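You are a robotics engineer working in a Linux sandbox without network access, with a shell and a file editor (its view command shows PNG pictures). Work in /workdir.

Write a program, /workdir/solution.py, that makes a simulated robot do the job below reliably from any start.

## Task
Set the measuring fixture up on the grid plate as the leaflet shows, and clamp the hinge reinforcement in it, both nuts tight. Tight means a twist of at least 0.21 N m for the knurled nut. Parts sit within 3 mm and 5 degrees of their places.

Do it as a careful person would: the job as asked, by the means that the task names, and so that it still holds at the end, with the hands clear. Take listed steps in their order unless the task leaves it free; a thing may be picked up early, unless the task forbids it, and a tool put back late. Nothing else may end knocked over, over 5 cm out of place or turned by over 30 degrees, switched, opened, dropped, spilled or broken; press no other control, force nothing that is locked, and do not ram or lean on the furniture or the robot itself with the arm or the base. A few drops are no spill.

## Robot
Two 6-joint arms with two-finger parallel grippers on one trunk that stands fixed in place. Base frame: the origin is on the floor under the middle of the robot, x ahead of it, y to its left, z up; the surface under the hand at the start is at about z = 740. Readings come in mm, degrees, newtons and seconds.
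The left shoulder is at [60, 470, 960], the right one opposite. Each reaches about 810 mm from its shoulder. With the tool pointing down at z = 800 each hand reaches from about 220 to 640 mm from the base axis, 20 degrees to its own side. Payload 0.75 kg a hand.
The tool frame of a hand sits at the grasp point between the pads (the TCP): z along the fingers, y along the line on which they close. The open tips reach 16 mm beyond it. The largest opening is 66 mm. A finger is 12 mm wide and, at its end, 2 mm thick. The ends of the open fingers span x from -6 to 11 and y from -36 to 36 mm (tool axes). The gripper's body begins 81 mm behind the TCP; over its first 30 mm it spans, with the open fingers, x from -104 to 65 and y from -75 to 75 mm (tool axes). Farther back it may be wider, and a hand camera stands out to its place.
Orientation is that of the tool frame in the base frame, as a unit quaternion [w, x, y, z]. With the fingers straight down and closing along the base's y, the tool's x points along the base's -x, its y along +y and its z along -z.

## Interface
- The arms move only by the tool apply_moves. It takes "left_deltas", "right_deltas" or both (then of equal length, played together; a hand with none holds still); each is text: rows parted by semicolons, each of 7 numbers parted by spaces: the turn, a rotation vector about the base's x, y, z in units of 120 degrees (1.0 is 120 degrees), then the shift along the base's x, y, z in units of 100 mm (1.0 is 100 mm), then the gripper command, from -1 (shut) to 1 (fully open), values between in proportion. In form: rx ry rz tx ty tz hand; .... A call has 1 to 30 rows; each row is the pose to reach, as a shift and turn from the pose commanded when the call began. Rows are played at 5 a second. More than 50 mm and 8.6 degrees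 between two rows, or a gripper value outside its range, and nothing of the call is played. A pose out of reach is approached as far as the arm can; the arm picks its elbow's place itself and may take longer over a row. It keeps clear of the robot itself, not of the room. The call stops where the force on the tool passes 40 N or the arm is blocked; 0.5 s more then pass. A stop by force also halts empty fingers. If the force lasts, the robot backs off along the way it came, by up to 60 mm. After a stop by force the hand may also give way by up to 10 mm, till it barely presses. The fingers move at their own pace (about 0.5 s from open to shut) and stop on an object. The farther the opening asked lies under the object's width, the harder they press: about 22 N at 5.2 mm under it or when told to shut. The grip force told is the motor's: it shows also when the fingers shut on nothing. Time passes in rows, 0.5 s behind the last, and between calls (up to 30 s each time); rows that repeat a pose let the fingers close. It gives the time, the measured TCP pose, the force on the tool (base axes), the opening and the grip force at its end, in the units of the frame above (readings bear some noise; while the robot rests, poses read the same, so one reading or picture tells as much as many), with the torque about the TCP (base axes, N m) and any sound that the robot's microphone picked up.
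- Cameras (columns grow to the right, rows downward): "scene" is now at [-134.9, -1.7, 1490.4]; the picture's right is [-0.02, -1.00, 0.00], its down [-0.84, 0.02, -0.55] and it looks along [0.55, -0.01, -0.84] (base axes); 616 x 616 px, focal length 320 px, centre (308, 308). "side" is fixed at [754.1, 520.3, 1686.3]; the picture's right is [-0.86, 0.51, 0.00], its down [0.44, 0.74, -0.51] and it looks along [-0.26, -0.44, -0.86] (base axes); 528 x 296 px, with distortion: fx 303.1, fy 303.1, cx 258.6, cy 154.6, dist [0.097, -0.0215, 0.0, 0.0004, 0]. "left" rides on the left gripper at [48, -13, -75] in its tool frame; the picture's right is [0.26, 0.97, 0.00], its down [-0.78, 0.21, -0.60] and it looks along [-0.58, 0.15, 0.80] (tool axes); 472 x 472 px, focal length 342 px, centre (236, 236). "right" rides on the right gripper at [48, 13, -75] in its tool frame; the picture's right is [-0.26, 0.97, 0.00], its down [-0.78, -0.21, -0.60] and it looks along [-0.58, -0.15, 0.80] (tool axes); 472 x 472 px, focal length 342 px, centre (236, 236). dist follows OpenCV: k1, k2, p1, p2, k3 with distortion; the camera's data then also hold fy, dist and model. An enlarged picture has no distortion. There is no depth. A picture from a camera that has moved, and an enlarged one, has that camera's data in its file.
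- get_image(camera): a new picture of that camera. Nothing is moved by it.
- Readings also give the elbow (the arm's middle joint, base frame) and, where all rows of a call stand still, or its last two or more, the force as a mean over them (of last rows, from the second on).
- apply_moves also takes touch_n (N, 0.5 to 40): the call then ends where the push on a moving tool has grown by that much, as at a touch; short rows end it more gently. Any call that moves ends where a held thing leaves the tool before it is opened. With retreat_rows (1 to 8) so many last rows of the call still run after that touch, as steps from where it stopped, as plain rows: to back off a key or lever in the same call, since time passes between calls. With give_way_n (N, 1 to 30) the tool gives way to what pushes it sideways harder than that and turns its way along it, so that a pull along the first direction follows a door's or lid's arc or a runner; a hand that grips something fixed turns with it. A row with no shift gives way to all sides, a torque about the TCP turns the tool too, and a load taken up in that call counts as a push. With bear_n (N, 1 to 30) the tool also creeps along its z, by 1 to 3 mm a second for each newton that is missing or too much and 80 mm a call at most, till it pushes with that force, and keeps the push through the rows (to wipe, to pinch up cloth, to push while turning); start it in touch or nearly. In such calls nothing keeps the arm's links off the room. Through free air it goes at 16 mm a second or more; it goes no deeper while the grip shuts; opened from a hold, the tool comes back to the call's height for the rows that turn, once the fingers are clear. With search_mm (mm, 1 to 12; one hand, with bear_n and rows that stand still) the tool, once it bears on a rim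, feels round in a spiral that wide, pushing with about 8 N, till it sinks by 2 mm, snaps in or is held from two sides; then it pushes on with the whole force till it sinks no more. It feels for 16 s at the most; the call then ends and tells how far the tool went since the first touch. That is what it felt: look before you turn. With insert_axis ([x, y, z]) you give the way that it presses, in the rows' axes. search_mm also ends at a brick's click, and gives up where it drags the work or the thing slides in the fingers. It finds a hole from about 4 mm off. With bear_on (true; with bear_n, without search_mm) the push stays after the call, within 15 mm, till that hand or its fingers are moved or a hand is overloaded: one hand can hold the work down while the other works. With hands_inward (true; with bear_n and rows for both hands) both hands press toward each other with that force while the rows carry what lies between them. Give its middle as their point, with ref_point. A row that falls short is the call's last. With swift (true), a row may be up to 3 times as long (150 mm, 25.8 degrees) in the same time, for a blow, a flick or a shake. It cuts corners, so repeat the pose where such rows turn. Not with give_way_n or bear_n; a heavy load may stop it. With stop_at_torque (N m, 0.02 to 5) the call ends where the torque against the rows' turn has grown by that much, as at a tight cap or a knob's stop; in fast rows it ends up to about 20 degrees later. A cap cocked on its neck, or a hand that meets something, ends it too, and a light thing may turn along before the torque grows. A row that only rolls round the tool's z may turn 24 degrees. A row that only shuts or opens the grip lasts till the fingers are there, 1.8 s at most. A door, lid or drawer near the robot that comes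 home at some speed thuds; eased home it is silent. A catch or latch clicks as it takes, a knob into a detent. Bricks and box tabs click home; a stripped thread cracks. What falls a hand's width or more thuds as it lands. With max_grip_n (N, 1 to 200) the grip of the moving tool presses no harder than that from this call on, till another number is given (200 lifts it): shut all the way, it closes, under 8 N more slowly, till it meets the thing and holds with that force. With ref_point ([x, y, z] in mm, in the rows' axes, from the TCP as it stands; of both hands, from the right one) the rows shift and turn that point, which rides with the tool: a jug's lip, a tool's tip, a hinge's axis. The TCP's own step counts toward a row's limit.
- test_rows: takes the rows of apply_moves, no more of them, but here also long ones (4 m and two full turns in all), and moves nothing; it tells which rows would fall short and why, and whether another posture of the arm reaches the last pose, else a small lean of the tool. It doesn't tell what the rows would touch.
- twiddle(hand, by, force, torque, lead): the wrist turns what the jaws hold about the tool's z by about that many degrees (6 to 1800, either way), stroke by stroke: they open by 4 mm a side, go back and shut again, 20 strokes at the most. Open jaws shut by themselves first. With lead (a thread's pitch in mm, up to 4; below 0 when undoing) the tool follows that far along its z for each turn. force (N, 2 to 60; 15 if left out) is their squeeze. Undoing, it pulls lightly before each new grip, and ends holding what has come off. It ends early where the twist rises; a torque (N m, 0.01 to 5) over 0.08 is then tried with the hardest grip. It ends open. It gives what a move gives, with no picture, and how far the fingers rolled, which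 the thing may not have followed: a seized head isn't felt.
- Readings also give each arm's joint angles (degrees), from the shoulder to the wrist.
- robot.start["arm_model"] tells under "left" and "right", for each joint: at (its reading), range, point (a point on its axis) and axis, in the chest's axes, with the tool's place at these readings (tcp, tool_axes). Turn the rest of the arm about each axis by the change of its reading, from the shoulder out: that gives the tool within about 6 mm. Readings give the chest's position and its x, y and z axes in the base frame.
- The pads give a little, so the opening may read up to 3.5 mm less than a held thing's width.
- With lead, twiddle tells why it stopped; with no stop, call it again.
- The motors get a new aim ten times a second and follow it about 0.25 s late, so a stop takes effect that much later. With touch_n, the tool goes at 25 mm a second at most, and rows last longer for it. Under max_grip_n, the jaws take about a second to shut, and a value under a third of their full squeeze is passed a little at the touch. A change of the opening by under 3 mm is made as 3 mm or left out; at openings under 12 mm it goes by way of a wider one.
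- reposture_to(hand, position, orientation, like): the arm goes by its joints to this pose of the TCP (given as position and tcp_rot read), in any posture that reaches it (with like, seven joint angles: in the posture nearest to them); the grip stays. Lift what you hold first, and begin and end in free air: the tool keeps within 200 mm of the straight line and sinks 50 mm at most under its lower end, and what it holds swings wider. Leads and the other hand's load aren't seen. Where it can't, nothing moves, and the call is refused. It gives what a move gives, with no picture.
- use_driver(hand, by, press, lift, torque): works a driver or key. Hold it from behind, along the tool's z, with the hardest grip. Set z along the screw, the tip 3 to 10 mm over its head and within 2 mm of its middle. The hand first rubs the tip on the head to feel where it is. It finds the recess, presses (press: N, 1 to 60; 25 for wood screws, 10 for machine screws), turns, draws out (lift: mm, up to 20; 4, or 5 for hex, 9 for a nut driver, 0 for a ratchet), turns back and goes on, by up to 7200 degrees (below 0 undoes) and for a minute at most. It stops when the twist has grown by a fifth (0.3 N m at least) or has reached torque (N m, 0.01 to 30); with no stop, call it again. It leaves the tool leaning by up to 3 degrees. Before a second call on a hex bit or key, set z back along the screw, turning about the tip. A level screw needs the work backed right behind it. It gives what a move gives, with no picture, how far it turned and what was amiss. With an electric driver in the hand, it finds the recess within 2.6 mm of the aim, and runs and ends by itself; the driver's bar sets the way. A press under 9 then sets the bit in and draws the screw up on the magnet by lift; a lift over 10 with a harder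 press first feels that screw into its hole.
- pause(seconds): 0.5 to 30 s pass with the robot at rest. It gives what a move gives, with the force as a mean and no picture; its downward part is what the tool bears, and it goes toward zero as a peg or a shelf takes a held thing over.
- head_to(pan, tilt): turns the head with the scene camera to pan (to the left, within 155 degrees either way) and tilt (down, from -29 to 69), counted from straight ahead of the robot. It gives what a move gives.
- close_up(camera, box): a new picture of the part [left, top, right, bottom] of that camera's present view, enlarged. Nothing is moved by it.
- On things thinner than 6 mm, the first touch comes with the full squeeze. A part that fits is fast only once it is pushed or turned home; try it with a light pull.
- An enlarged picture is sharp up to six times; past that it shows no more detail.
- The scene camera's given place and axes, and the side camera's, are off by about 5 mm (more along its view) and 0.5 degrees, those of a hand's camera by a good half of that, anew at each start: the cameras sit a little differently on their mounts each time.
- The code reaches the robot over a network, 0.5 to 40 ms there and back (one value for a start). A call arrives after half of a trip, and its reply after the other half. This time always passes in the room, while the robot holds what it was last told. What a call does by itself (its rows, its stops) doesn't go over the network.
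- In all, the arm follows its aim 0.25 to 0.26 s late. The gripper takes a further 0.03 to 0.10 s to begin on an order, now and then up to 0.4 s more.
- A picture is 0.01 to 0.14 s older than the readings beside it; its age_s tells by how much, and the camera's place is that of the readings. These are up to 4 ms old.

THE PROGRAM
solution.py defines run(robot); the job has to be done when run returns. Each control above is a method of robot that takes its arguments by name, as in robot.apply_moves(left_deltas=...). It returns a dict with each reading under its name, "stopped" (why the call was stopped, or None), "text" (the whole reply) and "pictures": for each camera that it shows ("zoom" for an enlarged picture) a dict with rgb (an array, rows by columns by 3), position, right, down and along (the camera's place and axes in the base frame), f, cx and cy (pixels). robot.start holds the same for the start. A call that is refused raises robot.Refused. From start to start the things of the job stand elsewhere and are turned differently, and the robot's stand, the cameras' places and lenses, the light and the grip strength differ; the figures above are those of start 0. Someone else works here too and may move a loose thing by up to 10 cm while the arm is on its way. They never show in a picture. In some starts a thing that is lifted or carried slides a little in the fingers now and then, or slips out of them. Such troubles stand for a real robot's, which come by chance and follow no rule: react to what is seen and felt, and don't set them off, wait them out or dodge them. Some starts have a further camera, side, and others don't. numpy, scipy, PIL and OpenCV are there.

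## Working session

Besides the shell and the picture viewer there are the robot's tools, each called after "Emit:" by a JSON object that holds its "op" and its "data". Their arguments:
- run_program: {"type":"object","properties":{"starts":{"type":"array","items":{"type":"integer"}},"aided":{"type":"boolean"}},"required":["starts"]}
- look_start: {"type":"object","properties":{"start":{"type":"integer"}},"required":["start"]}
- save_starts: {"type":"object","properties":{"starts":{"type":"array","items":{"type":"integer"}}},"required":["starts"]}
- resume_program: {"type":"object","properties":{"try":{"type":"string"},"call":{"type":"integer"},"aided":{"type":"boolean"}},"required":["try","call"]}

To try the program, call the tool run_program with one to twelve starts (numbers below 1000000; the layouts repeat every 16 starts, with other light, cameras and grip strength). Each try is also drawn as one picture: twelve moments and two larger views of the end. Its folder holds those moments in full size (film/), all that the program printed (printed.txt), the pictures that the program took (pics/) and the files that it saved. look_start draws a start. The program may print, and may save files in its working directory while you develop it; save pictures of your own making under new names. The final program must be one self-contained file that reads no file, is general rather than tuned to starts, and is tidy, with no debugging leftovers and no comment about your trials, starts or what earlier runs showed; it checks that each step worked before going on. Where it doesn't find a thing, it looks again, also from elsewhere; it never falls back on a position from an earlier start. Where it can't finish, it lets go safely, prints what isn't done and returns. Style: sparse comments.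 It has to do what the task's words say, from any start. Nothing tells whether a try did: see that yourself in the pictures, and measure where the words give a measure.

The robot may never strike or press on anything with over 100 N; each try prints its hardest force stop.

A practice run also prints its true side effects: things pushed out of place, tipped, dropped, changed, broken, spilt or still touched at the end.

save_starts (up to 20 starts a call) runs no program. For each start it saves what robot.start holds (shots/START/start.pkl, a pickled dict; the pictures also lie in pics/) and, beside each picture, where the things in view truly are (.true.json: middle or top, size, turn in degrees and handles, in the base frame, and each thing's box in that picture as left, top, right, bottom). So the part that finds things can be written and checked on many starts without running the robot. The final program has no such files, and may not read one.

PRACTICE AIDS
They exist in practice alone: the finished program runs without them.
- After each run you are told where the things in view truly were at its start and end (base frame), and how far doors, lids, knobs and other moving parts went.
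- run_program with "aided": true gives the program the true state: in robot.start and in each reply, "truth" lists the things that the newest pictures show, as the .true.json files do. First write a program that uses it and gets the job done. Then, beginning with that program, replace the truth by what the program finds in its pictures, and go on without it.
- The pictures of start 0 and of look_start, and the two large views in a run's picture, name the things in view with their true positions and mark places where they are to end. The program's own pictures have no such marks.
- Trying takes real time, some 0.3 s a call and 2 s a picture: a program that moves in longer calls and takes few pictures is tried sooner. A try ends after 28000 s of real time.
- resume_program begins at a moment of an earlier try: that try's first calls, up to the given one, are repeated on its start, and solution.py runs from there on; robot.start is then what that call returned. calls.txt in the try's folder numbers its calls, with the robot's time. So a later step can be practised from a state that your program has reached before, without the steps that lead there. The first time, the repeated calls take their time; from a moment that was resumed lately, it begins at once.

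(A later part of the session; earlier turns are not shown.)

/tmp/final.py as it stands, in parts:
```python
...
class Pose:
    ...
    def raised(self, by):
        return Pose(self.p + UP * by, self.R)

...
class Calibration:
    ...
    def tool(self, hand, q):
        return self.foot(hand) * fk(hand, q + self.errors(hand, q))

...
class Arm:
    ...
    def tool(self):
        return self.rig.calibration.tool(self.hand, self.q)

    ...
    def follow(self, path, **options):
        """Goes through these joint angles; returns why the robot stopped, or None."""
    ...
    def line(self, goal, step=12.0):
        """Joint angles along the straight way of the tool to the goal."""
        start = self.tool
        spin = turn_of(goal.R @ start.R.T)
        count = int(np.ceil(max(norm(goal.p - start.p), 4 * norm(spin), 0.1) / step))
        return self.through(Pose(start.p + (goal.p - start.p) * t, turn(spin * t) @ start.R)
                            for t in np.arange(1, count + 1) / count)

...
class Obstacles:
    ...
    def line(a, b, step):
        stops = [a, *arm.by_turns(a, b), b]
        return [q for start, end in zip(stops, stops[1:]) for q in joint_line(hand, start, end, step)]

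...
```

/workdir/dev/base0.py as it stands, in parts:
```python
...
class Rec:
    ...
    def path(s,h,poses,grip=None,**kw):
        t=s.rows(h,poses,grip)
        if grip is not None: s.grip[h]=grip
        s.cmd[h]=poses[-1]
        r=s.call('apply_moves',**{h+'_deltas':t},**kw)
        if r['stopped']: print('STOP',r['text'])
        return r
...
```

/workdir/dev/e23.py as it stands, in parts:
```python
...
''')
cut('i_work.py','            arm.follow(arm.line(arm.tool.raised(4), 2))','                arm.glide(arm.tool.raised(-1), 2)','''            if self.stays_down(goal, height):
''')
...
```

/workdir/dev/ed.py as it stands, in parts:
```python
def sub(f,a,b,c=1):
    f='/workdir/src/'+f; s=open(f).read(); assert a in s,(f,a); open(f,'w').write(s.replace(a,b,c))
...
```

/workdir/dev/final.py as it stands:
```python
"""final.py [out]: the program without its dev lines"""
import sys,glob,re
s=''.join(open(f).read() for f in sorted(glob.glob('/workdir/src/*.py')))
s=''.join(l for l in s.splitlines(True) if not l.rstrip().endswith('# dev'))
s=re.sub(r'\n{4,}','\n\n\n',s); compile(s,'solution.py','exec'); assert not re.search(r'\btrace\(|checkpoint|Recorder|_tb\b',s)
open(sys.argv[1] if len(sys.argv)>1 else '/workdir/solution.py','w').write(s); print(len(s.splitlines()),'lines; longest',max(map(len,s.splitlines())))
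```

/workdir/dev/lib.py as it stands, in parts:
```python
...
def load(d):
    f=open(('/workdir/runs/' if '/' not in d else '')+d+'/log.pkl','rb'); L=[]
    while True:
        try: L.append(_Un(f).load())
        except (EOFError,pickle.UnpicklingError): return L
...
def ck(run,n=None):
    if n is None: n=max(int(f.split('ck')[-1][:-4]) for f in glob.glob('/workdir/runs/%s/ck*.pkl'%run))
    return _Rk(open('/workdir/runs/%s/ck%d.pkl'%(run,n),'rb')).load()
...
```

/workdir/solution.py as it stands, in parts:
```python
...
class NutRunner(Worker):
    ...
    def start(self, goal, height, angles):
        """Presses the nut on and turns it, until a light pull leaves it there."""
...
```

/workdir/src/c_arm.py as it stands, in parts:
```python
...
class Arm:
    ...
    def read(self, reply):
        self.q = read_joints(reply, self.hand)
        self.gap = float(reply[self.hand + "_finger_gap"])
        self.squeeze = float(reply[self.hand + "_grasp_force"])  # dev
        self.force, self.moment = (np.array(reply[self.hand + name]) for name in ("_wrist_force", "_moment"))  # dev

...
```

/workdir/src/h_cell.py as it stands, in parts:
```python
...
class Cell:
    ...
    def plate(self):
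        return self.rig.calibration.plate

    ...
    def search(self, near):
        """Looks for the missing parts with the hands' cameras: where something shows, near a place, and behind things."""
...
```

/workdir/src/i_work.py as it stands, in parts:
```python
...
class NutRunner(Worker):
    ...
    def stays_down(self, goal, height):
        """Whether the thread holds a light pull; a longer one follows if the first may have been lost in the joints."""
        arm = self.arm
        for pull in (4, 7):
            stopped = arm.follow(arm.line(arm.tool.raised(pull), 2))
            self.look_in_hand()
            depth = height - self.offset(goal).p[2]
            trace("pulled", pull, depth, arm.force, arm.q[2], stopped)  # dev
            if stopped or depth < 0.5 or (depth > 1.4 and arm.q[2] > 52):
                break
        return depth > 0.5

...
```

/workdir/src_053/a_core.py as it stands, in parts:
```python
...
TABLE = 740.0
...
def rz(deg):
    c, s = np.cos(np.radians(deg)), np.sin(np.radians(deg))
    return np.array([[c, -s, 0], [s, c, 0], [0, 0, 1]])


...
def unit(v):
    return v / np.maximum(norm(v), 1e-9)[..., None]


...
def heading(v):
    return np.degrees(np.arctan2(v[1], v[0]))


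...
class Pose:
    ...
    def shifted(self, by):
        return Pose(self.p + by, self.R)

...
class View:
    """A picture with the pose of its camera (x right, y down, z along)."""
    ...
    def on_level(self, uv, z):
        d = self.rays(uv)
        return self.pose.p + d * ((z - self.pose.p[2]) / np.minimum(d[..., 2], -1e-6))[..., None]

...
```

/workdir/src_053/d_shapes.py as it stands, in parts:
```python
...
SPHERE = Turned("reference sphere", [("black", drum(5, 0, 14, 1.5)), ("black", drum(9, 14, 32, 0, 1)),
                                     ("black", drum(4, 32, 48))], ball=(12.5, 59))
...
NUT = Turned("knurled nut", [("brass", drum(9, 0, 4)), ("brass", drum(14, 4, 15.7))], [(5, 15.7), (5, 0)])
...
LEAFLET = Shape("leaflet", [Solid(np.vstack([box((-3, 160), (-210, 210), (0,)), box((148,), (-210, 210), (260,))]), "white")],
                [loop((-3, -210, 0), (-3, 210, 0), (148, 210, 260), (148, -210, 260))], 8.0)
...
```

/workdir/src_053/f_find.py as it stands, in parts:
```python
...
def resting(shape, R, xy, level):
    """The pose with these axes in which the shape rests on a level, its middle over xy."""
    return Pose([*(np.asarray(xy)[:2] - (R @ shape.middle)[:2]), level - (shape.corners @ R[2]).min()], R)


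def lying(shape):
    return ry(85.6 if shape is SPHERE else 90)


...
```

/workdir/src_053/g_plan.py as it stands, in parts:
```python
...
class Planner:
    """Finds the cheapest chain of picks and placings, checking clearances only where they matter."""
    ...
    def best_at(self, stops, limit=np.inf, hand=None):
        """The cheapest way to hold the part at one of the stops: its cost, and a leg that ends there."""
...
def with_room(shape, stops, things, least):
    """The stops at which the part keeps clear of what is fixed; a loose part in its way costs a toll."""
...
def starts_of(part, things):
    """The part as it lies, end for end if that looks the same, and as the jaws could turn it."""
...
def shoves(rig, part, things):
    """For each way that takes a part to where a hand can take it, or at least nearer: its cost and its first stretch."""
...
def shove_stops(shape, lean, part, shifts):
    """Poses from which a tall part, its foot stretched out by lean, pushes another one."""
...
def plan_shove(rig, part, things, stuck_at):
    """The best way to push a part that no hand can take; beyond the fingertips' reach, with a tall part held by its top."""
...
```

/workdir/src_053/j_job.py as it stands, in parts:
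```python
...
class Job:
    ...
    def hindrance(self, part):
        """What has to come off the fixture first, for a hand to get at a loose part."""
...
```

```bash
cd /workdir && head -30 dev/mc.py | cut -c1-200; sed -n '/^def movable/,$p' src/g_plan.py; cat > dev/dbg8.py <<'E'
from lib import *
import json
d='/workdir/runs/053_start91/'
calls=[l.split() for l in open(d+'calls.txt') if l[0].isdigit()]
pc=[int(c[0]) for c in calls if c[-1] in('close_up','get_image')]
fs=[f for f in sorted(glob.glob(d+'pics/*.json'),key=lambda f:int(os.path.basename(f).split('_')[0])) if not os.path.basename(f).startswith('000')]
for n,f in zip(pc,fs):
    if n in (830,880,942,945,1131,1155):
        j=json.load(open(f)); j['rgb']=cv2.imread(f[:-5]+'.png')[...,::-1]; v=View(j); px=v.size*({830:[.85,.75],880:[.65,.33]}.get(n,[.5,.5]))
        print(n,v.on_level(px,754),heading(v.pose.R[:,0]))
E
cd dev; python3 dbg8.py
```

```text
from lib import *
import time
run,n,name,seed,count=sys.argv[1],int(sys.argv[2]),sys.argv[3],int(sys.argv[4]),int(sys.argv[5])
job=ck(run,n); cell=job.cell; rig=job.rig; shape=SH[name]; rng=np.random.default_rng(seed)
part=[t for t in cell.things if t.shape is shape and t.loose][0]; others=cell.others(part); obs=Obstacles(others)
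for a in rig.arms.values(): a.setbacks=[]
res=collections.Counter()
for k in range(count):
    while True:
        p=cell.plate.p+np.r_[rng.uniform(-260,260,2),0]; yaw=rng.uniform(0,360)
        if norm((p-cell.plate.p)[:2])>300 or p[0]<600: continue
        part.pose=resting(shape,rz(yaw)@lying(shape),p,TABLE)
        if obs.clearance([part],3,table=False)>1 and cell.things[0].distance(part.middle)>5: break
    start=part.middle.copy(); t=time.time(); out='loop'; log=[]; seen=[]
    for j in range(7):
        if Planner(rig,part,cell.things).best_at(starts_of(part,cell.things))[1]: out='ok'; break
        way=plan_shove(rig,part,cell.things,seen); seen.append(part.middle)
        if not way.legs: out='STUCK'; break
        sh=way.legs[0].stop.shove; log.append(('n' if way.legs[0].hold is None else 's%d'%round(way.legs[0].stop.pose.lean),*sh[:2].round().astype(int).tolist()))
        part.pose=part.pose.shifted(sh-7*unit(sh))
    res[out+str(len(log))]+=1
    if log or out!='ok': print(start[:2].round(),'r',round(min(norm((start-s)[:2]) for s in SHOULDER.values())),'yaw',round(heading(part.pose.R[:,2])%180),out,log,round(time.time()-t),flush=True)
print(dict(res))
def movable(rig, part, things):
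    """Whether a hand can take a part, or push it to where it can be taken."""
    return bool(Planner(rig, part, things).best_at(starts_of(part, things), 16)[1]
                or plan_nudge(rig, part, things, shoves(rig, part, things)).legs)
830 [793.78  46.72 754.  ] 105.69257889080747
880 [637.79 -54.78 754.  ] 128.08626414855837
942 [659.13 -68.26 754.  ] 167.36715299105893
945 [675.36 -50.45 754.  ] 127.42056263869797
1131 [670.97 -53.3  754.  ] 126.98887014112279
1155 [670.49 -53.66 754.  ] 127.06867884876931
```

```bash
cd /workdir && grep -E ' ck | swing ' runs/047_start59/trace.txt | awk '{printf "%s:%s ",$1,$3}'; cat > dev/dbg9.py <<'E'
from lib import *
import time
run='047_start59'
cks=sorted(int(os.path.basename(f)[2:-4]) for f in glob.glob('/workdir/runs/%s/ck*.pkl'%run))
for n in cks[::-1]:
    job=ck(run,n)
    if sum(t.placed and t.shape is NUT for t in job.cell.things)==1: break
cell=job.cell; rig=job.rig
for a in rig.arms.values(): a.setbacks=[]
part=[t for t in cell.things if t.shape is NUT and t.loose][0]
sp=[t for t in cell.things if t.shape is SPHERE]; print(n,[(t.middle,t.depth) for t in sp],cell.plate.p,[t.pose.p for t in cell.things if t.shape is LEAFLET])
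sp[1].pose,sp[1].depth=cell.plate*Pose([-75,75,-14]),14
for yaw in (130,):
    part.pose=resting(NUT,rz(yaw)@lying(NUT),[671,-53],TABLE); seen=[]
    for j in range(6):
        t=time.time()
        if Planner(rig,part,cell.things).best_at(starts_of(part,cell.things))[1]: print('ok'); break
        S=shoves(rig,part,cell.things); print(part.middle,[(round(c,1),b[:2].round().tolist()) for c,b in S])
        way=plan_shove(rig,part,cell.things,seen); seen.append(part.middle)
        if not way.legs: print('STUCK',time.time()-t,job.hindrance(part)); break
        sh=way.legs[0].stop.shove; print(way.cost,way.part.shape.name,sh,way.legs[0].stop.pose.lean,time.time()-t); part.pose=part.pose.shifted(sh-7*unit(sh))
E
cd dev; time python3 dbg9.py
```

```text
62:ck 98:ck 138:ck 166:ck 193:ck 226:ck 269:ck 298:ck 335:ck 375:ck 409:ck 445:ck 475:ck 502:ck 533:ck 574:ck 605:ck 617:swing 638:ck 813:ck 827:swing 846:ck 973:ck 981:ck 1021:ck 1062:ck 813 [(array([687.47,  70.32, 775.68]), 0), (array([396.78, -47.27, 775.61]), 0)] [ 532.63 -134.77  760.  ] [array([ 737.18, -106.27,  740.1 ])]
[671. -53. 754.] [(np.float64(20.5), [-5.0, -19.0]), (np.float64(12.3), [-0.0, -60.0]), (np.float64(20.2), [16.0, -58.0])]
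STUCK 4.60419225692749 None
real	0m5.508s
user	0m5.953s
sys	0m0.120s
```

```bash
cd /workdir && cat > dev/dbg10.py <<'E'
exec(open('dbg9.py').read().split('for yaw in')[0])
part.pose=resting(NUT,rz(130)@lying(NUT),[671,-53],TABLE); things=cell.things
ns=nearer_shoulder
import lib
G=shove_stops.__globals__
for pusher in sp[1:]:
  for by in ([0,-60,0],[0,-30,0],[10,-28,0],[0,40,0]):
    row=[]
    for lean,swing in itertools.product((0,12,25,45),(-25,0,25)):
        G['nearer_shoulder']=lambda p: rz(swing)@ns(p)
        others=[t for t in things if t not in (part,pusher)]
        st=shove_stops(SPHERE,lean,part,[(0,np.array(by,float))]); goals=with_room(SPHERE,st,others,4)
        P=Planner(rig,pusher,things); c=P.best_at(goals)[0] if goals else -1; w=P.search(starts_of(pusher,things),[],goals)
        row.append('%d/%d:%d,%.0f,%.0f'%(lean,swing,len(goals),c,w.cost))
    print(by,' '.join(row),flush=True)
E
cd dev; time timeout 100 python3 dbg10.py
```

```text
813 [(array([687.47,  70.32, 775.68]), 0), (array([396.78, -47.27, 775.61]), 0)] [ 532.63 -134.77  760.  ] [array([ 737.18, -106.27,  740.1 ])]
[0, -60, 0] 0/-25:3,inf,inf 0/0:3,inf,inf 0/25:3,inf,inf 12/-25:3,inf,inf 12/0:3,inf,inf 12/25:3,inf,inf 25/-25:3,inf,inf 25/0:3,inf,inf 25/25:3,inf,inf 45/-25:3,inf,inf 45/0:2,inf,inf 45/25:3,inf,inf
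[0, -30, 0] 0/-25:3,inf,inf 0/0:3,inf,inf 0/25:3,inf,inf 12/-25:3,inf,inf 12/0:3,inf,inf 12/25:3,inf,inf 25/-25:3,inf,inf 25/0:3,inf,inf 25/25:3,inf,inf 45/-25:3,inf,inf 45/0:2,inf,inf 45/25:3,inf,inf
[10, -28, 0] 0/-25:3,inf,inf 0/0:3,inf,inf 0/25:3,inf,inf 12/-25:3,inf,inf 12/0:3,inf,inf 12/25:3,inf,inf 25/-25:3,inf,inf 25/0:3,inf,inf 25/25:3,inf,inf 45/-25:2,inf,inf 45/0:1,inf,inf 45/25:2,inf,inf
[0, 40, 0] 0/-25:3,inf,inf 0/0:3,inf,inf 0/25:3,inf,inf 12/-25:3,inf,inf 12/0:3,inf,inf 12/25:3,inf,inf 25/-25:3,inf,inf 25/0:3,inf,inf 25/25:3,inf,inf 45/-25:3,inf,inf 45/0:3,inf,inf 45/25:3,inf,inf
real	0m22.115s
user	0m22.555s
sys	0m0.104s
```

```bash
cd /workdir && cat > dev/e24.py <<'E'
from ed import *
sub('i_work.py','            stopped = arm.follow(arm.line(arm.tool.raised(pull), 2))','            arm.follow(arm.line(arm.tool.raised(pull), 2))')
sub('i_work.py','arm.q[2], stopped)  # dev','arm.q[2])  # dev')
sub('i_work.py','if stopped or depth < 0.5 or','if depth < 0.5 or')
E
cd dev && python3 e24.py && cd .. && python3 dev/final.py && python3 dev/lint2.py solution.py; grep -c "trace\|# dev\|Recorder\|truth\|[^_]open(" solution.py; python3 -c "
import runpy; m=runpy.run_path('solution.py'); print('ok', 'run' in m)"; diff final_053.py solution.py; cp solution.py final_055.py; rm -rf src_055; cp -r src src_055; python3 dev/ends.py 053
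```

```text
2888 lines; longest 131
unused in edges {'eye'}
attrs never read set()
0
ok True
536c536
<         self.aim, self.adrift = fk(self.hand, q), False
---
>         self.aim, self.adrift = fk(self.hand, q), True
538,539c538,540
<         self.rig.call("reposture_to", hand=self.hand, position=self.aim.p.tolist(),
<                       orientation=[float(w), float(x), float(y), float(z)], like=np.insert(q, 2, 0).tolist())
---
>         reply = self.rig.call("reposture_to", hand=self.hand, position=self.aim.p.tolist(),
>                               orientation=[float(w), float(x), float(y), float(z)], like=np.insert(q, 2, 0).tolist())
>         self.adrift = bool(reply["stopped"])
1930c1931,1934
<             self.go(arm, q)
---
>             try:
>                 self.go(arm, q)
>             except Trouble:
>                 continue
1944c1948,1950
<             arm.anchor(PARK[hand])
---
>             with contextlib.suppress(Trouble):
>                 arm.anchor(PARK[hand])
>         self.park()
2521,2523c2527
<             arm.follow(arm.line(arm.tool.raised(4), 2))
<             self.look_in_hand()
<             if self.offset(goal).p[2] < height - 0.5:
---
>             if self.stays_down(goal, height):
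2529a2534,2544
> 
>     def stays_down(self, goal, height):
>         """Whether the thread holds a light pull; a longer one follows if the first may have been lost in the joints."""
>         arm = self.arm
>         for pull in (4, 7):
>             arm.follow(arm.line(arm.tool.raised(pull), 2))
>             self.look_in_hand()
>             depth = height - self.offset(goal).p[2]
>             if depth < 0.5 or (depth > 1.4 and arm.q[2] > 52):
>                 break
>         return depth > 0.5
```

View /workdir/tmp/a.png

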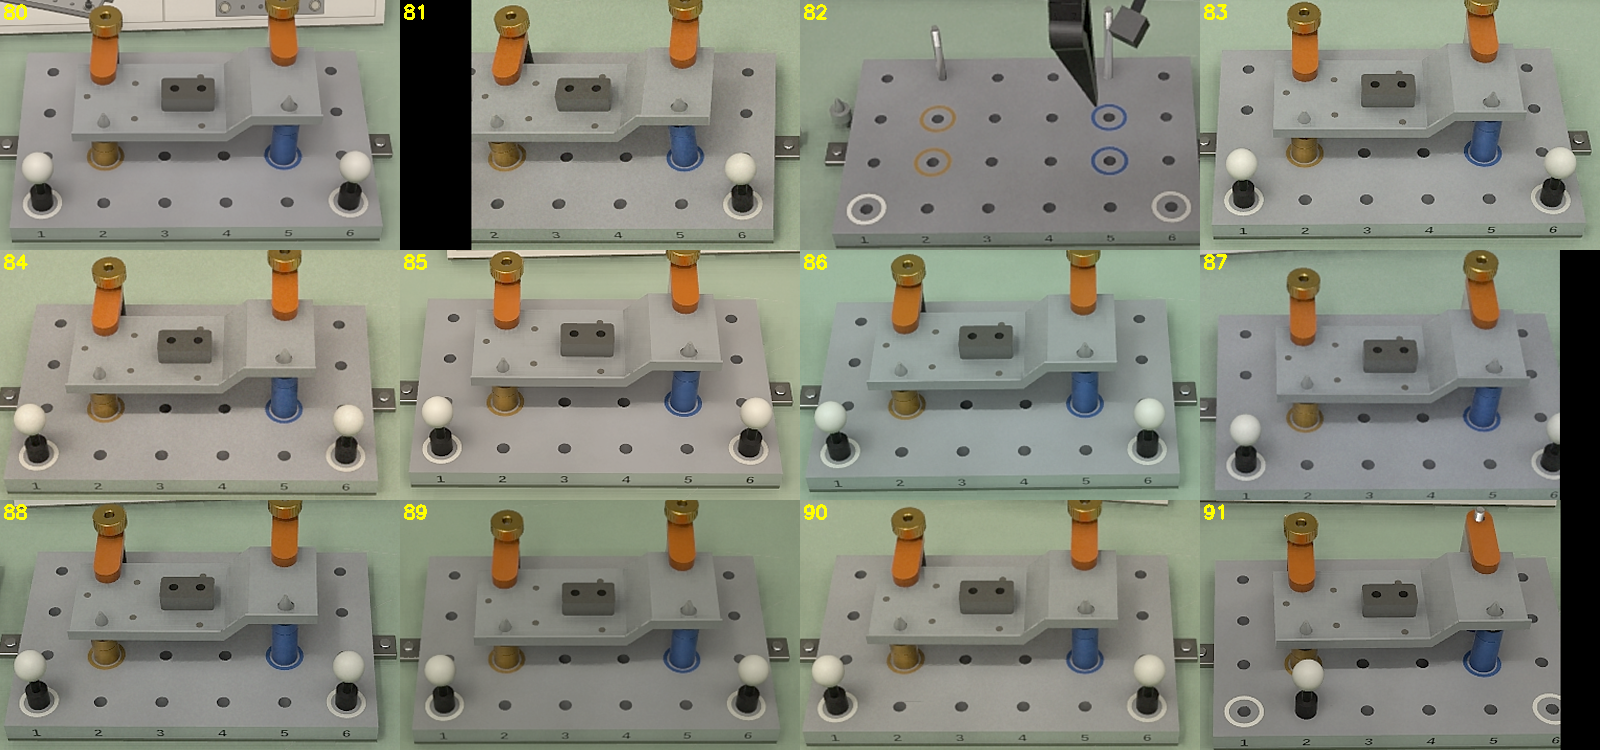

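Emit:
{"op": "run_program", "data": {"starts": [92,93,94,95,96,97,98,99,105,107]}}

```text
start 92: the program ran to its end; ended at 1962 s after 1108 calls; force stops 0; side effects: none; picture: runs/055_start92/film.png
truly, at the start (base frame, mm): short gold column middle [743.0, 401.0, 762.0], turned -72.0 degrees; locating pin middle [423.0, 152.0, 757.0], turned 122.0 degrees; short gold column middle [371.0, 108.0, 751.0], turned -89.0 degrees; rest pad middle [497.0, 268.0, 750.0], turned 44.0 degrees; tall blue column middle [267.0, 183.0, 772.0], turned 84.0 degrees; locating pin middle [363.0, 46.0, 757.0], turned -116.0 degrees; tall blue column middle [576.0, 432.0, 772.0], turned 48.0 degrees; rest pad middle [397.0, 391.0, 750.0], turned -95.0 degrees; reference sphere middle [394.0, 342.0, 776.0], turned 12.0 degrees; reference sphere middle [670.0, 114.0, 776.0], turned -146.0 degrees; hinge reinforcement middle [631.0, -262.0, 755.0], turned 101.0 degrees; short black spacer middle [371.0, -186.0, 761.0], turned 23.0 degrees; clamp finger middle [314.0, -235.0, 745.0], turned -82.0 degrees; long white spacer middle [430.0, -311.0, 771.0], turned -163.0 degrees; clamp finger middle [561.0, -444.0, 745.0], turned 81.0 degrees; knurled nut middle [485.0, -302.0, 748.0], turned 158.0 degrees
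truly, at the end (base frame, mm): short gold column middle [555.0, 45.0, 768.0], turned -79.0 degrees; locating pin middle [505.0, 46.0, 796.0], turned 162.0 degrees; short gold column middle [505.0, 45.0, 768.0], turned -169.0 degrees; rest pad middle [555.0, -105.0, 810.0], turned -16.0 degrees; tall blue column middle [555.0, -105.0, 778.0], turned -19.0 degrees; locating pin middle [505.0, -105.0, 816.0], turned -136.0 degrees; tall blue column middle [505.0, -105.0, 778.0], turned 87.0 degrees; rest pad middle [554.0, 45.0, 790.0], turned 56.0 degrees; reference sphere middle [455.0, 95.0, 782.0], turned -8.0 degrees; reference sphere middle [455.0, -155.0, 782.0], turned 165.0 degrees; hinge reinforcement middle [530.0, -30.0, 815.0], turned -90.0 degrees; short black spacer middle [604.0, 45.0, 781.0], turned 32.0 degrees; clamp finger middle [581.0, -105.0, 827.0], turned -90.0 degrees; long white spacer middle [605.0, -105.0, 791.0], turned -73.0 degrees; clamp finger middle [582.0, 45.0, 807.0], turned -90.0 degrees; knurled nut middle [605.0, 45.0, 820.0], turned 59.0 degrees
The fixture is set up and the hinge reinforcement is clamped.

start 93: the program ran to its end; ended at 2150 s after 1306 calls; force stops 0; side effects: none; picture: runs/055_start93/film.png
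truly, at the start (base frame, mm): short gold column middle [520.0, 416.0, 762.0], turned 35.0 degrees; locating pin middle [358.0, 202.0, 749.0], turned 89.0 degrees; short gold column middle [330.0, 342.0, 762.0], turned 61.0 degrees; rest pad middle [449.0, 243.0, 750.0], turned -47.0 degrees; tall blue column middle [499.0, 252.0, 751.0], turned -4.0 degrees; locating pin middle [701.0, 401.0, 757.0], turned 115.0 degrees; tall blue column middle [471.0, 512.0, 772.0], turned -33.0 degrees; rest pad middle [658.0, 193.0, 750.0], turned -31.0 degrees; reference sphere middle [565.0, 497.0, 776.0], turned 30.0 degrees; reference sphere middle [516.0, 508.0, 776.0], turned 103.0 degrees; hinge reinforcement middle [634.0, -326.0, 755.0], turned 172.0 degrees; short black spacer middle [418.0, -138.0, 761.0], turned 98.0 degrees; clamp finger middle [533.0, -189.0, 745.0], turned 38.0 degrees; long white spacer middle [353.0, 30.0, 771.0], turned -59.0 degrees; clamp finger middle [284.0, -81.0, 745.0], turned 122.0 degrees; knurled nut middle [509.0, -434.0, 748.0], turned 0.0 degrees
truly, at the end (base frame, mm): short gold column middle [555.0, 145.0, 768.0], turned 5.0 degrees; locating pin middle [505.0, -5.0, 816.0], turned 78.0 degrees; short gold column middle [505.0, 145.0, 768.0], turned 51.0 degrees; rest pad middle [555.0, 145.0, 790.0], turned -78.0 degrees; tall blue column middle [555.0, -5.0, 778.0], turned 170.0 degrees; locating pin middle [505.0, 145.0, 796.0], turned 64.0 degrees; tall blue column middle [505.0, -5.0, 778.0], turned -23.0 degrees; rest pad middle [555.0, -5.0, 810.0], turned -31.0 degrees; reference sphere middle [455.0, -55.0, 782.0], turned -60.0 degrees; reference sphere middle [455.0, 195.0, 782.0], turned 73.0 degrees; hinge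 reinforcement middle [529.0, 70.0, 815.0], turned -90.0 degrees; short black spacer middle [605.0, 145.0, 781.0], turned 88.0 degrees; clamp finger middle [582.0, -5.0, 827.0], turned -91.0 degrees; long white spacer middle [605.0, -5.0, 791.0], turned -20.0 degrees; clamp finger middle [582.0, 145.0, 807.0], turned -90.0 degrees; knurled nut middle [605.0, 145.0, 820.0], turned 92.0 degrees
The fixture is set up and the hinge reinforcement is clamped.

start 94: the program ran to its end; ended at 2235 s after 1389 calls; force stops 9, the hardest at 40 N; side effects: none; picture: runs/055_start94/film.png
truly, at the start (base frame, mm): short gold column middle [389.0, 71.0, 762.0], turned -16.0 degrees; locating pin middle [626.0, 363.0, 757.0], turned 68.0 degrees; short gold column middle [370.0, -23.0, 762.0], turned -18.0 degrees; rest pad middle [482.0, 368.0, 750.0], turned -165.0 degrees; tall blue column middle [737.0, 171.0, 772.0], turned 93.0 degrees; locating pin middle [506.0, -5.0, 766.0], turned -172.0 degrees; tall blue column middle [637.0, 98.0, 772.0], turned -27.0 degrees; rest pad middle [395.0, -170.0, 750.0], turned 34.0 degrees; reference sphere middle [760.0, 218.0, 776.0], turned 102.0 degrees; reference sphere middle [403.0, 294.0, 776.0], turned -69.0 degrees; hinge reinforcement middle [671.0, -448.0, 755.0], turned 62.0 degrees; short black spacer middle [628.0, -284.0, 761.0], turned 110.0 degrees; clamp finger middle [445.0, -381.0, 745.0], turned -135.0 degrees; long white spacer middle [401.0, -126.0, 771.0], turned 61.0 degrees; clamp finger middle [542.0, -347.0, 745.0], turned -145.0 degrees; knurled nut middle [303.0, -139.0, 748.0], turned -90.0 degrees
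truly, at the end (base frame, mm): short gold column middle [555.0, -5.0, 768.0], turned -15.0 degrees; locating pin middle [506.0, -5.0, 796.0], turned 17.0 degrees; short gold column middle [505.0, -5.0, 768.0], turned -33.0 degrees; tall blue column middle [505.0, -155.0, 778.0], turned 56.0 degrees; locating pin middle [505.0, -155.0, 816.0], turned -175.0 degrees; tall blue column middle [555.0, -155.0, 778.0], turned -87.0 degrees; rest pad middle [555.0, -155.0, 810.0], turned -175.0 degrees; reference sphere middle [455.0, -205.0, 782.0], turned 122.0 degrees; reference sphere middle [455.0, 45.0, 782.0], turned -100.0 degrees; hinge reinforcement middle [531.0, -80.0, 815.0], turned -90.0 degrees; short black spacer middle [605.0, -6.0, 781.0], turned 78.0 degrees; clamp finger middle [582.0, -156.0, 827.0], turned -91.0 degrees; long white spacer middle [606.0, -155.0, 791.0], turned 124.0 degrees; clamp finger middle [582.0, -5.0, 807.0], turned -90.0 degrees; knurled nut middle [605.0, -5.0, 820.0], turned 130.0 degrees; knurled nut middle [605.0, -155.0, 840.0], turned -116.0 degrees
The fixture is set up and the hinge reinforcement is clamped.

start 95: the program ran to its end; ended at 1931 s after 1120 calls; force stops 0; side effects: none; picture: runs/055_start95/film.png
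truly, at the start (base frame, mm): short gold column middle [289.0, 102.0, 762.0], turned -32.0 degrees; locating pin middle [389.0, 105.0, 757.0], turned -80.0 degrees; short gold column middle [378.0, 15.0, 762.0], turned 59.0 degrees; rest pad middle [676.0, 204.0, 750.0], turned -110.0 degrees; tall blue column middle [620.0, 310.0, 772.0], turned -5.0 degrees; locating pin middle [350.0, -29.0, 757.0], turned 70.0 degrees; tall blue column middle [503.0, 314.0, 772.0], turned 86.0 degrees; rest pad middle [584.0, 57.0, 750.0], turned -65.0 degrees; reference sphere middle [312.0, 259.0, 776.0], turned -92.0 degrees; reference sphere middle [478.0, 43.0, 776.0], turned 178.0 degrees; hinge reinforcement middle [669.0, -484.0, 755.0], turned -66.0 degrees; short black spacer middle [333.0, -564.0, 761.0], turned 160.0 degrees; clamp finger middle [460.0, -344.0, 745.0], turned -31.0 degrees; long white spacer middle [344.0, -155.0, 771.0], turned -40.0 degrees; clamp finger middle [325.0, -280.0, 745.0], turned 86.0 degrees; knurled nut middle [670.0, -299.0, 748.0], turned 85.0 degrees
truly, at the end (base frame, mm): short gold column middle [555.0, -55.0, 768.0], turned -83.0 degrees; locating pin middle [506.0, -55.0, 796.0], turned -100.0 degrees; short gold column middle [505.0, -55.0, 768.0], turned 34.0 degrees; tall blue column middle [555.0, -205.0, 778.0], turned -82.0 degrees; locating pin middle [505.0, -204.0, 816.0], turned 56.0 degrees; tall blue column middle [505.0, -205.0, 778.0], turned -54.0 degrees; rest pad middle [555.0, -205.0, 810.0], turned -73.0 degrees; reference sphere middle [455.0, -5.0, 782.0], turned -52.0 degrees; reference sphere middle [455.0, -255.0, 782.0], turned -132.0 degrees; hinge reinforcement middle [531.0, -131.0, 815.0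], turned -90.0 degrees; short black spacer middle [605.0, -55.0, 781.0], turned 44.0 degrees; clamp finger middle [581.0, -205.0, 827.0], turned -90.0 degrees; long white spacer middle [605.0, -204.0, 791.0], turned -60.0 degrees; clamp finger middle [582.0, -54.0, 807.0], turned -91.0 degrees; knurled nut middle [605.0, -205.0, 840.0], turned 123.0 degrees; knurled nut middle [605.0, -55.0, 820.0], turned 5.0 degrees
The fixture is set up and the hinge reinforcement is clamped.

start 96: the program ran to its end; ended at 2033 s after 1180 calls; force stops 0; side effects: none; picture: runs/055_start96/film.png
truly, at the start (base frame, mm): short gold column middle [726.0, 356.0, 762.0], turned 174.0 degrees; locating pin middle [376.0, 129.0, 757.0], turned -74.0 degrees; short gold column middle [688.0, 270.0, 762.0], turned 30.0 degrees; rest pad middle [588.0, 386.0, 750.0], turned 179.0 degrees; tall blue column middle [542.0, 160.0, 772.0], turned -159.0 degrees; tall blue column middle [518.0, 214.0, 772.0], turned -121.0 degrees; rest pad middle [413.0, 14.0, 750.0], turned 127.0 degrees; reference sphere middle [281.0, 222.0, 776.0], turned -102.0 degrees; reference sphere middle [278.0, 139.0, 776.0], turned -32.0 degrees; hinge reinforcement middle [580.0, -472.0, 755.0], turned 84.0 degrees; short black spacer middle [392.0, -200.0, 761.0], turned -140.0 degrees; clamp finger middle [463.0, -251.0, 745.0], turned 115.0 degrees; long white spacer middle [283.0, -97.0, 771.0], turned -120.0 degrees; clamp finger middle [721.0, -328.0, 745.0], turned -61.0 degrees; knurled nut middle [484.0, -372.0, 748.0], turned 100.0 degrees; knurled nut middle [371.0, -24.0, 748.0], turned 94.0 degrees
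truly, at the end (base frame, mm): short gold column middle [555.0, 45.0, 768.0], turned 145.0 degrees; locating pin middle [505.0, -105.0, 816.0], turned -73.0 degrees; short gold column middle [505.0, 45.0, 768.0], turned -13.0 degrees; tall blue column middle [555.0, -105.0, 778.0], turned 171.0 degrees; tall blue column middle [505.0, -105.0, 778.0], turned 148.0 degrees; rest pad middle [555.0, -104.0, 810.0], turned 146.0 degrees; reference sphere middle [455.0, 95.0, 782.0], turned -93.0 degrees; reference sphere middle [455.0, -155.0, 782.0], turned -112.0 degrees; hinge reinforcement middle [530.0, -30.0, 815.0], turned -90.0 degrees; short black spacer middle [606.0, 45.0, 781.0], turned -10.0 degrees; clamp finger middle [583.0, 45.0, 807.0], turned -90.0 degrees; long white spacer middle [604.0, -104.0, 791.0], turned 160.0 degrees; clamp finger middle [582.0, -105.0, 827.0], turned -90.0 degrees; knurled nut middle [605.0, -105.0, 840.0], turned -136.0 degrees; knurled nut middle [605.0, 45.0, 820.0], turned 42.0 degrees; pin holder middle [460.0, 270.0, 751.0], turned -90.0 degrees
The fixture is set up and the hinge reinforcement is clamped.

start 97: the program ran to its end; ended at 1631 s after 987 calls; force stops 0; side effects: none; picture: runs/055_start97/film.png
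truly, at the start (base frame, mm): short gold column middle [260.0, 504.0, 762.0], turned 70.0 degrees; locating pin middle [514.0, 607.0, 757.0], turned -169.0 degrees; short gold column middle [508.0, 438.0, 762.0], turned -88.0 degrees; rest pad middle [395.0, 191.0, 750.0], turned 44.0 degrees; tall blue column middle [738.0, 509.0, 772.0], turned 49.0 degrees; locating pin middle [401.0, 444.0, 757.0], turned 1.0 degrees; tall blue column middle [690.0, 478.0, 772.0], turned -82.0 degrees; rest pad middle [358.0, 186.0, 750.0], turned -144.0 degrees; reference sphere middle [710.0, 316.0, 776.0], turned -170.0 degrees; reference sphere middle [697.0, 263.0, 776.0], turned -135.0 degrees; hinge reinforcement middle [626.0, -122.0, 755.0], turned -14.0 degrees; short black spacer middle [381.0, 87.0, 761.0], turned 73.0 degrees; clamp finger middle [394.0, -171.0, 745.0], turned -23.0 degrees; long white spacer middle [641.0, 49.0, 771.0], turned 156.0 degrees; clamp finger middle [364.0, -87.0, 745.0], turned -140.0 degrees; knurled nut middle [476.0, -244.0, 748.0], turned 94.0 degrees
truly, at the end (base frame, mm): short gold column middle [555.0, 246.0, 768.0], turned 30.0 degrees; locating pin middle [505.0, 245.0, 796.0], turned 141.0 degrees; short gold column middle [505.0, 245.0, 768.0], turned -120.0 degrees; rest pad middle [555.0, 246.0, 790.0], turned 55.0 degrees; tall blue column middle [505.0, 95.0, 778.0], turned 38.0 degrees; locating pin middle [505.0, 95.0, 816.0], turned -70.0 degrees; tall blue column middle [555.0, 95.0, 778.0], turned -123.0 degrees; rest pad middle [555.0, 95.0, 810.0], turned 176.0 degrees; reference sphere middle [455.0, 295.0, 782.0], turned 100.0 degrees; reference sphere middle [455.0, 45.0, 782.0], turned -135.0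 degrees; hinge reinforcement middle [530.0, 170.0, 815.0], turned -90.0 degrees; short black spacer middle [605.0, 246.0, 781.0], turned 103.0 degrees; clamp finger middle [582.0, 96.0, 827.0], turned -89.0 degrees; long white spacer middle [605.0, 96.0, 791.0], turned -153.0 degrees; clamp finger middle [582.0, 245.0, 807.0], turned -89.0 degrees; knurled nut middle [605.0, 95.0, 840.0], turned 163.0 degrees
The fixture is set up and the hinge reinforcement is clamped.

start 98: the program ran to its end; ended at 2024 s after 1238 calls; force stops 1, the hardest at 40 N; side effects: none; picture: runs/055_start98/film.png
truly, at the start (base frame, mm): short gold column middle [749.0, 346.0, 762.0], turned -12.0 degrees; locating pin middle [453.0, 515.0, 749.0], turned -172.0 degrees; short gold column middle [360.0, 295.0, 762.0], turned -90.0 degrees; rest pad middle [353.0, 412.0, 750.0], turned -76.0 degrees; tall blue column middle [324.0, 154.0, 772.0], turned -90.0 degrees; locating pin middle [568.0, 233.0, 757.0], turned -25.0 degrees; tall blue column middle [308.0, 222.0, 772.0], turned 164.0 degrees; rest pad middle [349.0, 371.0, 750.0], turned -153.0 degrees; reference sphere middle [547.0, 301.0, 751.0], turned -176.0 degrees; reference sphere middle [748.0, 288.0, 776.0], turned 117.0 degrees; hinge reinforcement middle [617.0, -256.0, 755.0], turned -147.0 degrees; short black spacer middle [551.0, -125.0, 761.0], turned 51.0 degrees; clamp finger middle [403.0, -167.0, 745.0], turned -165.0 degrees; long white spacer middle [499.0, -387.0, 771.0], turned 66.0 degrees; clamp finger middle [435.0, -343.0, 745.0], turned -17.0 degrees; knurled nut middle [350.0, -22.0, 748.0], turned -154.0 degrees
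truly, at the end (base frame, mm): short gold column middle [555.0, 145.0, 768.0], turned -10.0 degrees; locating pin middle [505.0, 146.0, 796.0], turned 76.0 degrees; short gold column middle [505.0, 145.0, 768.0], turned -99.0 degrees; rest pad middle [555.0, 145.0, 790.0], turned 35.0 degrees; tall blue column middle [555.0, -5.0, 778.0], turned -112.0 degrees; locating pin middle [505.0, -5.0, 816.0], turned -5.0 degrees; tall blue column middle [505.0, -5.0, 778.0], turned -46.0 degrees; rest pad middle [555.0, -5.0, 810.0], turned 27.0 degrees; reference sphere middle [455.0, 195.0, 782.0], turned 16.0 degrees; reference sphere middle [455.0, -55.0, 782.0], turned 97.0 degrees; hinge reinforcement middle [530.0, 71.0, 815.0], turned -90.0 degrees; clamp finger middle [582.0, 144.0, 807.0], turned -90.0 degrees; long white spacer middle [605.0, -6.0, 791.0], turned -165.0 degrees; clamp finger middle [581.0, -5.0, 827.0], turned -90.0 degrees; knurled nut middle [605.0, 145.0, 820.0], turned -112.0 degrees; knurled nut middle [605.0, -5.0, 840.0], turned -78.0 degrees
The fixture is set up and the hinge reinforcement is clamped.

start 99: the program ran to its end; ended at 2173 s after 1347 calls; force stops 0; side effects: none; picture: runs/055_start99/film.png
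truly, at the start (base frame, mm): short gold column middle [388.0, 56.0, 762.0], turned -31.0 degrees; locating pin middle [679.0, 129.0, 757.0], turned 67.0 degrees; short gold column middle [519.0, 376.0, 762.0], turned 169.0 degrees; rest pad middle [398.0, 344.0, 750.0], turned 173.0 degrees; tall blue column middle [409.0, 150.0, 772.0], turned -136.0 degrees; locating pin middle [697.0, 175.0, 757.0], turned -11.0 degrees; tall blue column middle [652.0, 367.0, 772.0], turned -6.0 degrees; rest pad middle [668.0, 283.0, 750.0], turned 98.0 degrees; reference sphere middle [677.0, -38.0, 776.0], turned 75.0 degrees; reference sphere middle [271.0, 12.0, 776.0], turned 103.0 degrees; hinge reinforcement middle [677.0, -469.0, 755.0], turned 89.0 degrees; short black spacer middle [430.0, -269.0, 761.0], turned 119.0 degrees; clamp finger middle [464.0, -472.0, 745.0], turned -100.0 degrees; long white spacer middle [322.0, -170.0, 771.0], turned 18.0 degrees; clamp finger middle [483.0, -333.0, 745.0], turned -131.0 degrees; knurled nut middle [321.0, -85.0, 748.0], turned 165.0 degrees
truly, at the end (base frame, mm): short gold column middle [505.0, -5.0, 768.0], turned -39.0 degrees; locating pin middle [505.0, -155.0, 816.0], turned 58.0 degrees; short gold column middle [555.0, -5.0, 768.0], turned -124.0 degrees; rest pad middle [555.0, -5.0, 790.0], turned -39.0 degrees; tall blue column middle [555.0, -155.0, 778.0], turned -105.0 degrees; locating pin middle [505.0, -5.0, 796.0], turned -19.0 degrees; tall blue column middle [505.0, -155.0, 778.0], turned -56.0 degrees; rest pad middle [555.0, -155.0, 810.0], turned 30.0 degrees; reference sphere middle [455.0, -205.0, 782.0], turned 165.0 degrees; reference sphere middle [455.0, 45.0, 782.0], turned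 43.0 degrees; hinge reinforcement middle [529.0, -81.0, 815.0], turned -90.0 degrees; short black spacer middle [604.0, -5.0, 781.0], turned 19.0 degrees; clamp finger middle [582.0, -155.0, 827.0], turned -90.0 degrees; long white spacer middle [605.0, -155.0, 791.0], turned 48.0 degrees; clamp finger middle [582.0, -5.0, 807.0], turned -90.0 degrees; knurled nut middle [605.0, -5.0, 820.0], turned 34.0 degrees
The fixture is set up and the hinge reinforcement is clamped.

start 105: the program ran to its end; ended at 2137 s after 1273 calls; force stops 2, the hardest at 40 N; side effects: none; picture: runs/055_start105/film.png
truly, at the start (base frame, mm): short gold column middle [266.0, 361.0, 762.0], turned 75.0 degrees; locating pin middle [479.0, 145.0, 757.0], turned 49.0 degrees; short gold column middle [410.0, 152.0, 762.0], turned -116.0 degrees; rest pad middle [696.0, 294.0, 750.0], turned 157.0 degrees; tall blue column middle [785.0, 306.0, 772.0], turned -24.0 degrees; locating pin middle [670.0, 70.0, 757.0], turned -28.0 degrees; tall blue column middle [366.0, 246.0, 772.0], turned -104.0 degrees; rest pad middle [566.0, 421.0, 750.0], turned 88.0 degrees; reference sphere middle [517.0, 251.0, 776.0], turned -122.0 degrees; reference sphere middle [619.0, 396.0, 751.0], turned -178.0 degrees; hinge reinforcement middle [705.0, -381.0, 755.0], turned 58.0 degrees; short black spacer middle [337.0, -156.0, 761.0], turned -11.0 degrees; clamp finger middle [338.0, -475.0, 745.0], turned 100.0 degrees; long white spacer middle [554.0, -323.0, 771.0], turned 5.0 degrees; clamp finger middle [372.0, -425.0, 745.0], turned -93.0 degrees; knurled nut middle [269.0, -170.0, 748.0], turned 117.0 degrees
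truly, at the end (base frame, mm): short gold column middle [555.0, 45.0, 768.0], turned -134.0 degrees; locating pin middle [505.0, 45.0, 796.0], turned 60.0 degrees; short gold column middle [505.0, 45.0, 768.0], turned -135.0 degrees; rest pad middle [555.0, -105.0, 810.0], turned 107.0 degrees; tall blue column middle [505.0, -105.0, 778.0], turned -34.0 degrees; locating pin middle [505.0, -105.0, 816.0], turned 5.0 degrees; tall blue column middle [555.0, -105.0, 778.0], turned -148.0 degrees; rest pad middle [555.0, 45.0, 790.0], turned 18.0 degrees; reference sphere middle [455.0, -155.0, 782.0], turned -53.0 degrees; reference sphere middle [455.0, 95.0, 782.0], turned 5.0 degrees; hinge reinforcement middle [530.0, -31.0, 815.0], turned -90.0 degrees; short black spacer middle [605.0, 45.0, 781.0], turned 18.0 degrees; clamp finger middle [583.0, 45.0, 807.0], turned -91.0 degrees; long white spacer middle [606.0, -105.0, 791.0], turned 57.0 degrees; clamp finger middle [582.0, -105.0, 827.0], turned -91.0 degrees; knurled nut middle [605.0, 45.0, 820.0], turned 166.0 degrees
The fixture is set up and the hinge reinforcement is clamped.

start 107: the program ran to its end; ended at 1917 s after 1106 calls; force stops 0; side effects: none; picture: runs/055_start107/film.png
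truly, at the start (base frame, mm): short gold column middle [671.0, 314.0, 762.0], turned 149.0 degrees; locating pin middle [401.0, 75.0, 757.0], turned 137.0 degrees; short gold column middle [514.0, 274.0, 762.0], turned -118.0 degrees; rest pad middle [499.0, 134.0, 750.0], turned 118.0 degrees; tall blue column middle [346.0, 61.0, 772.0], turned -130.0 degrees; locating pin middle [414.0, 189.0, 757.0], turned -2.0 degrees; tall blue column middle [667.0, -153.0, 751.0], turned 102.0 degrees; rest pad middle [364.0, 194.0, 750.0], turned -167.0 degrees; reference sphere middle [683.0, 76.0, 776.0], turned -142.0 degrees; reference sphere middle [394.0, -44.0, 776.0], turned 68.0 degrees; hinge reinforcement middle [735.0, -505.0, 755.0], turned 72.0 degrees; short black spacer middle [495.0, -603.0, 761.0], turned 13.0 degrees; clamp finger middle [466.0, -498.0, 745.0], turned -128.0 degrees; long white spacer middle [541.0, -394.0, 771.0], turned 62.0 degrees; clamp finger middle [633.0, -439.0, 745.0], turned 2.0 degrees; knurled nut middle [591.0, -355.0, 748.0], turned -104.0 degrees
truly, at the end (base frame, mm): short gold column middle [555.0, -55.0, 768.0], turned 82.0 degrees; short gold column middle [505.0, -55.0, 768.0], turned -55.0 degrees; tall blue column middle [555.0, -205.0, 778.0], turned -163.0 degrees; tall blue column middle [505.0, -205.0, 778.0], turned -121.0 degrees; reference sphere middle [455.0, -5.0, 782.0], turned 158.0 degrees; reference sphere middle [455.0, -255.0, 782.0], turned 48.0 degrees; hinge reinforcement middle [530.0, -131.0, 815.0], turned -90.0 degrees; short black spacer middle [605.0, -55.0, 781.0], turned -29.0 degrees; clamp finger middle [581.0, -205.0, 827.0], turned -90.0 degrees; long white spacer middle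 [606.0, -205.0, 791.0], turned 82.0 degrees; clamp finger middle [582.0, -55.0, 807.0], turned -90.0 degrees; knurled nut middle [605.0, -205.0, 840.0], turned -60.0 degrees; knurled nut middle [605.0, -55.0, 820.0], turned 137.0 degrees
The fixture is set up and the hinge reinforcement is clamped.
```

```bash
cd /workdir && cmp solution.py final_055.py && cmp solution.py runs/055_start92/solution.py && echo same; cat runs/055_start*/printed.txt | sort | uniq -c; python3 dev/ends.py 055; cp tmp/a.png tmp/ends055.png; cat > dev/nuts.py <<'E'
import cv2,numpy as np,glob,os,json
ims=[]
for d in sorted(glob.glob('/workdir/runs/055_start*/'),key=lambda d:int(d.split('start')[1][:-1])):
    calls=[l.split() for l in open(d+'calls.txt') if l[0].isdigit()]
    pc=[int(c[0]) for c in calls if c[-1] in('close_up','get_image')]
    fs=[f for f in sorted(glob.glob(d+'pics/*.png'),key=lambda f:int(os.path.basename(f).split('_')[0])) if not os.path.basename(f).startswith('000')]
    J=[json.load(open(f[:-4]+'.json')) for f in fs]
    hand=[j['position'][0]>0 for j in J]
    last=[k for k in range(1,len(pc)-1) if hand[k] and hand[k-1] and pc[k]-pc[k-1]>24 and not hand[k+1]]
    heads=''.join('h' if h else 'S' for h in hand)
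    import re
    big=[pc[m.start()] for m in re.finditer(r'S{8,}',heads)]
    print(d.split('_')[-1],'nut looks',[pc[k] for k in last],'surveys',big,'wide looks',[int(c[0]) for c in calls if c[-1]=='get_image' and int(c[0])>70],'re-anchors',[int(c[0]) for c in calls if c[-1]=='reposture_to'][2:])
    for k in last:
        im=cv2.resize(cv2.imread(fs[k]),(200,200),interpolation=cv2.INTER_AREA); im=(255*(im/255.)**.75).astype(np.uint8)
        if J[k]['down'][2]>0: im=im[::-1,::-1].copy()
        cv2.putText(im,'%s %d'%(d.split('start')[1][:-1],pc[k]),(2,14),0,.5,(0,255,255),1); ims.append(im)
ims+=[ims[0]*0]*(-len(ims)%8)
cv2.imwrite('/workdir/tmp/b.png',np.vstack([np.hstack(ims[k:k+8]) for k in range(0,len(ims),8)]))
E
python3 dev/nuts.py
```

```text
same
     10 The fixture is set up and the hinge reinforcement is clamped.
start92/ nut looks [844, 1023] surveys [46] wide looks [466, 469, 476, 478, 486, 492, 495, 502, 505, 521, 526] re-anchors [806, 811, 816, 837, 842, 990, 995, 1016, 1021]
start93/ nut looks [770, 1171] surveys [48, 418] wide looks [415, 430, 433, 446, 449, 457, 463, 466, 472, 474, 487, 492] re-anchors [726, 732, 737, 742, 763, 768, 1011, 1024, 1049, 1054, 1107, 1112, 1133, 1138, 1143, 1164, 1169]
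start94/ nut looks [1105, 1283] surveys [48] wide looks [620, 623, 636, 638, 645, 651, 654, 664, 668, 678, 683] re-anchors [795, 808, 821, 874, 888, 957, 983, 1008, 1050, 1067, 1072, 1077, 1098, 1103, 1245, 1250, 1255, 1276, 1281]
start95/ nut looks [855, 1034] surveys [48] wide looks [544, 547, 554, 557, 563, 572, 577] re-anchors [817, 822, 827, 848, 853, 977, 982, 1027, 1032]
start96/ nut looks [907, 1105] surveys [47] wide looks [525, 528, 534, 538, 547, 553] re-anchors [828, 833, 838, 844, 849, 854, 875, 900, 905, 1056, 1061, 1067, 1072, 1077, 1098, 1103]
start97/ nut looks [694, 908] surveys [44] wide looks [395, 398, 407, 410, 417, 423, 426, 432, 435, 446, 452] re-anchors [656, 661, 666, 687, 692, 870, 875, 880, 901, 906]
start98/ nut looks [864, 1160] surveys [48, 329, 385] wide looks [559, 562, 569, 572, 579, 585, 588, 595, 598, 610, 616] re-anchors [708, 826, 831, 836, 857, 862, 1107, 1116, 1122, 1127, 1132, 1153, 1158]
start99/ nut looks [964, 1249] surveys [48, 101, 988, 1038] wide looks [549, 552, 565, 567, 574, 580, 583, 593, 597, 604, 611, 617, 1299, 1313] re-anchors [910, 915, 920, 926, 931, 936, 957, 962, 986, 1211, 1216, 1221, 1242, 1247]
start105/ nut looks [963, 1191] surveys [46] wide looks [562, 565, 572, 575, 582, 588, 591, 597, 600, 608, 613] re-anchors [758, 916, 925, 930, 935, 956, 961, 1167, 1184, 1189]
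start107/ nut looks [841, 1001] surveys [48] wide looks [176, 187, 190, 479, 482, 489, 493, 500, 506, 509, 519, 521, 530, 535] re-anchors [775, 789, 794, 803, 808, 813, 834, 839, 963, 968, 973, 994, 999]
```

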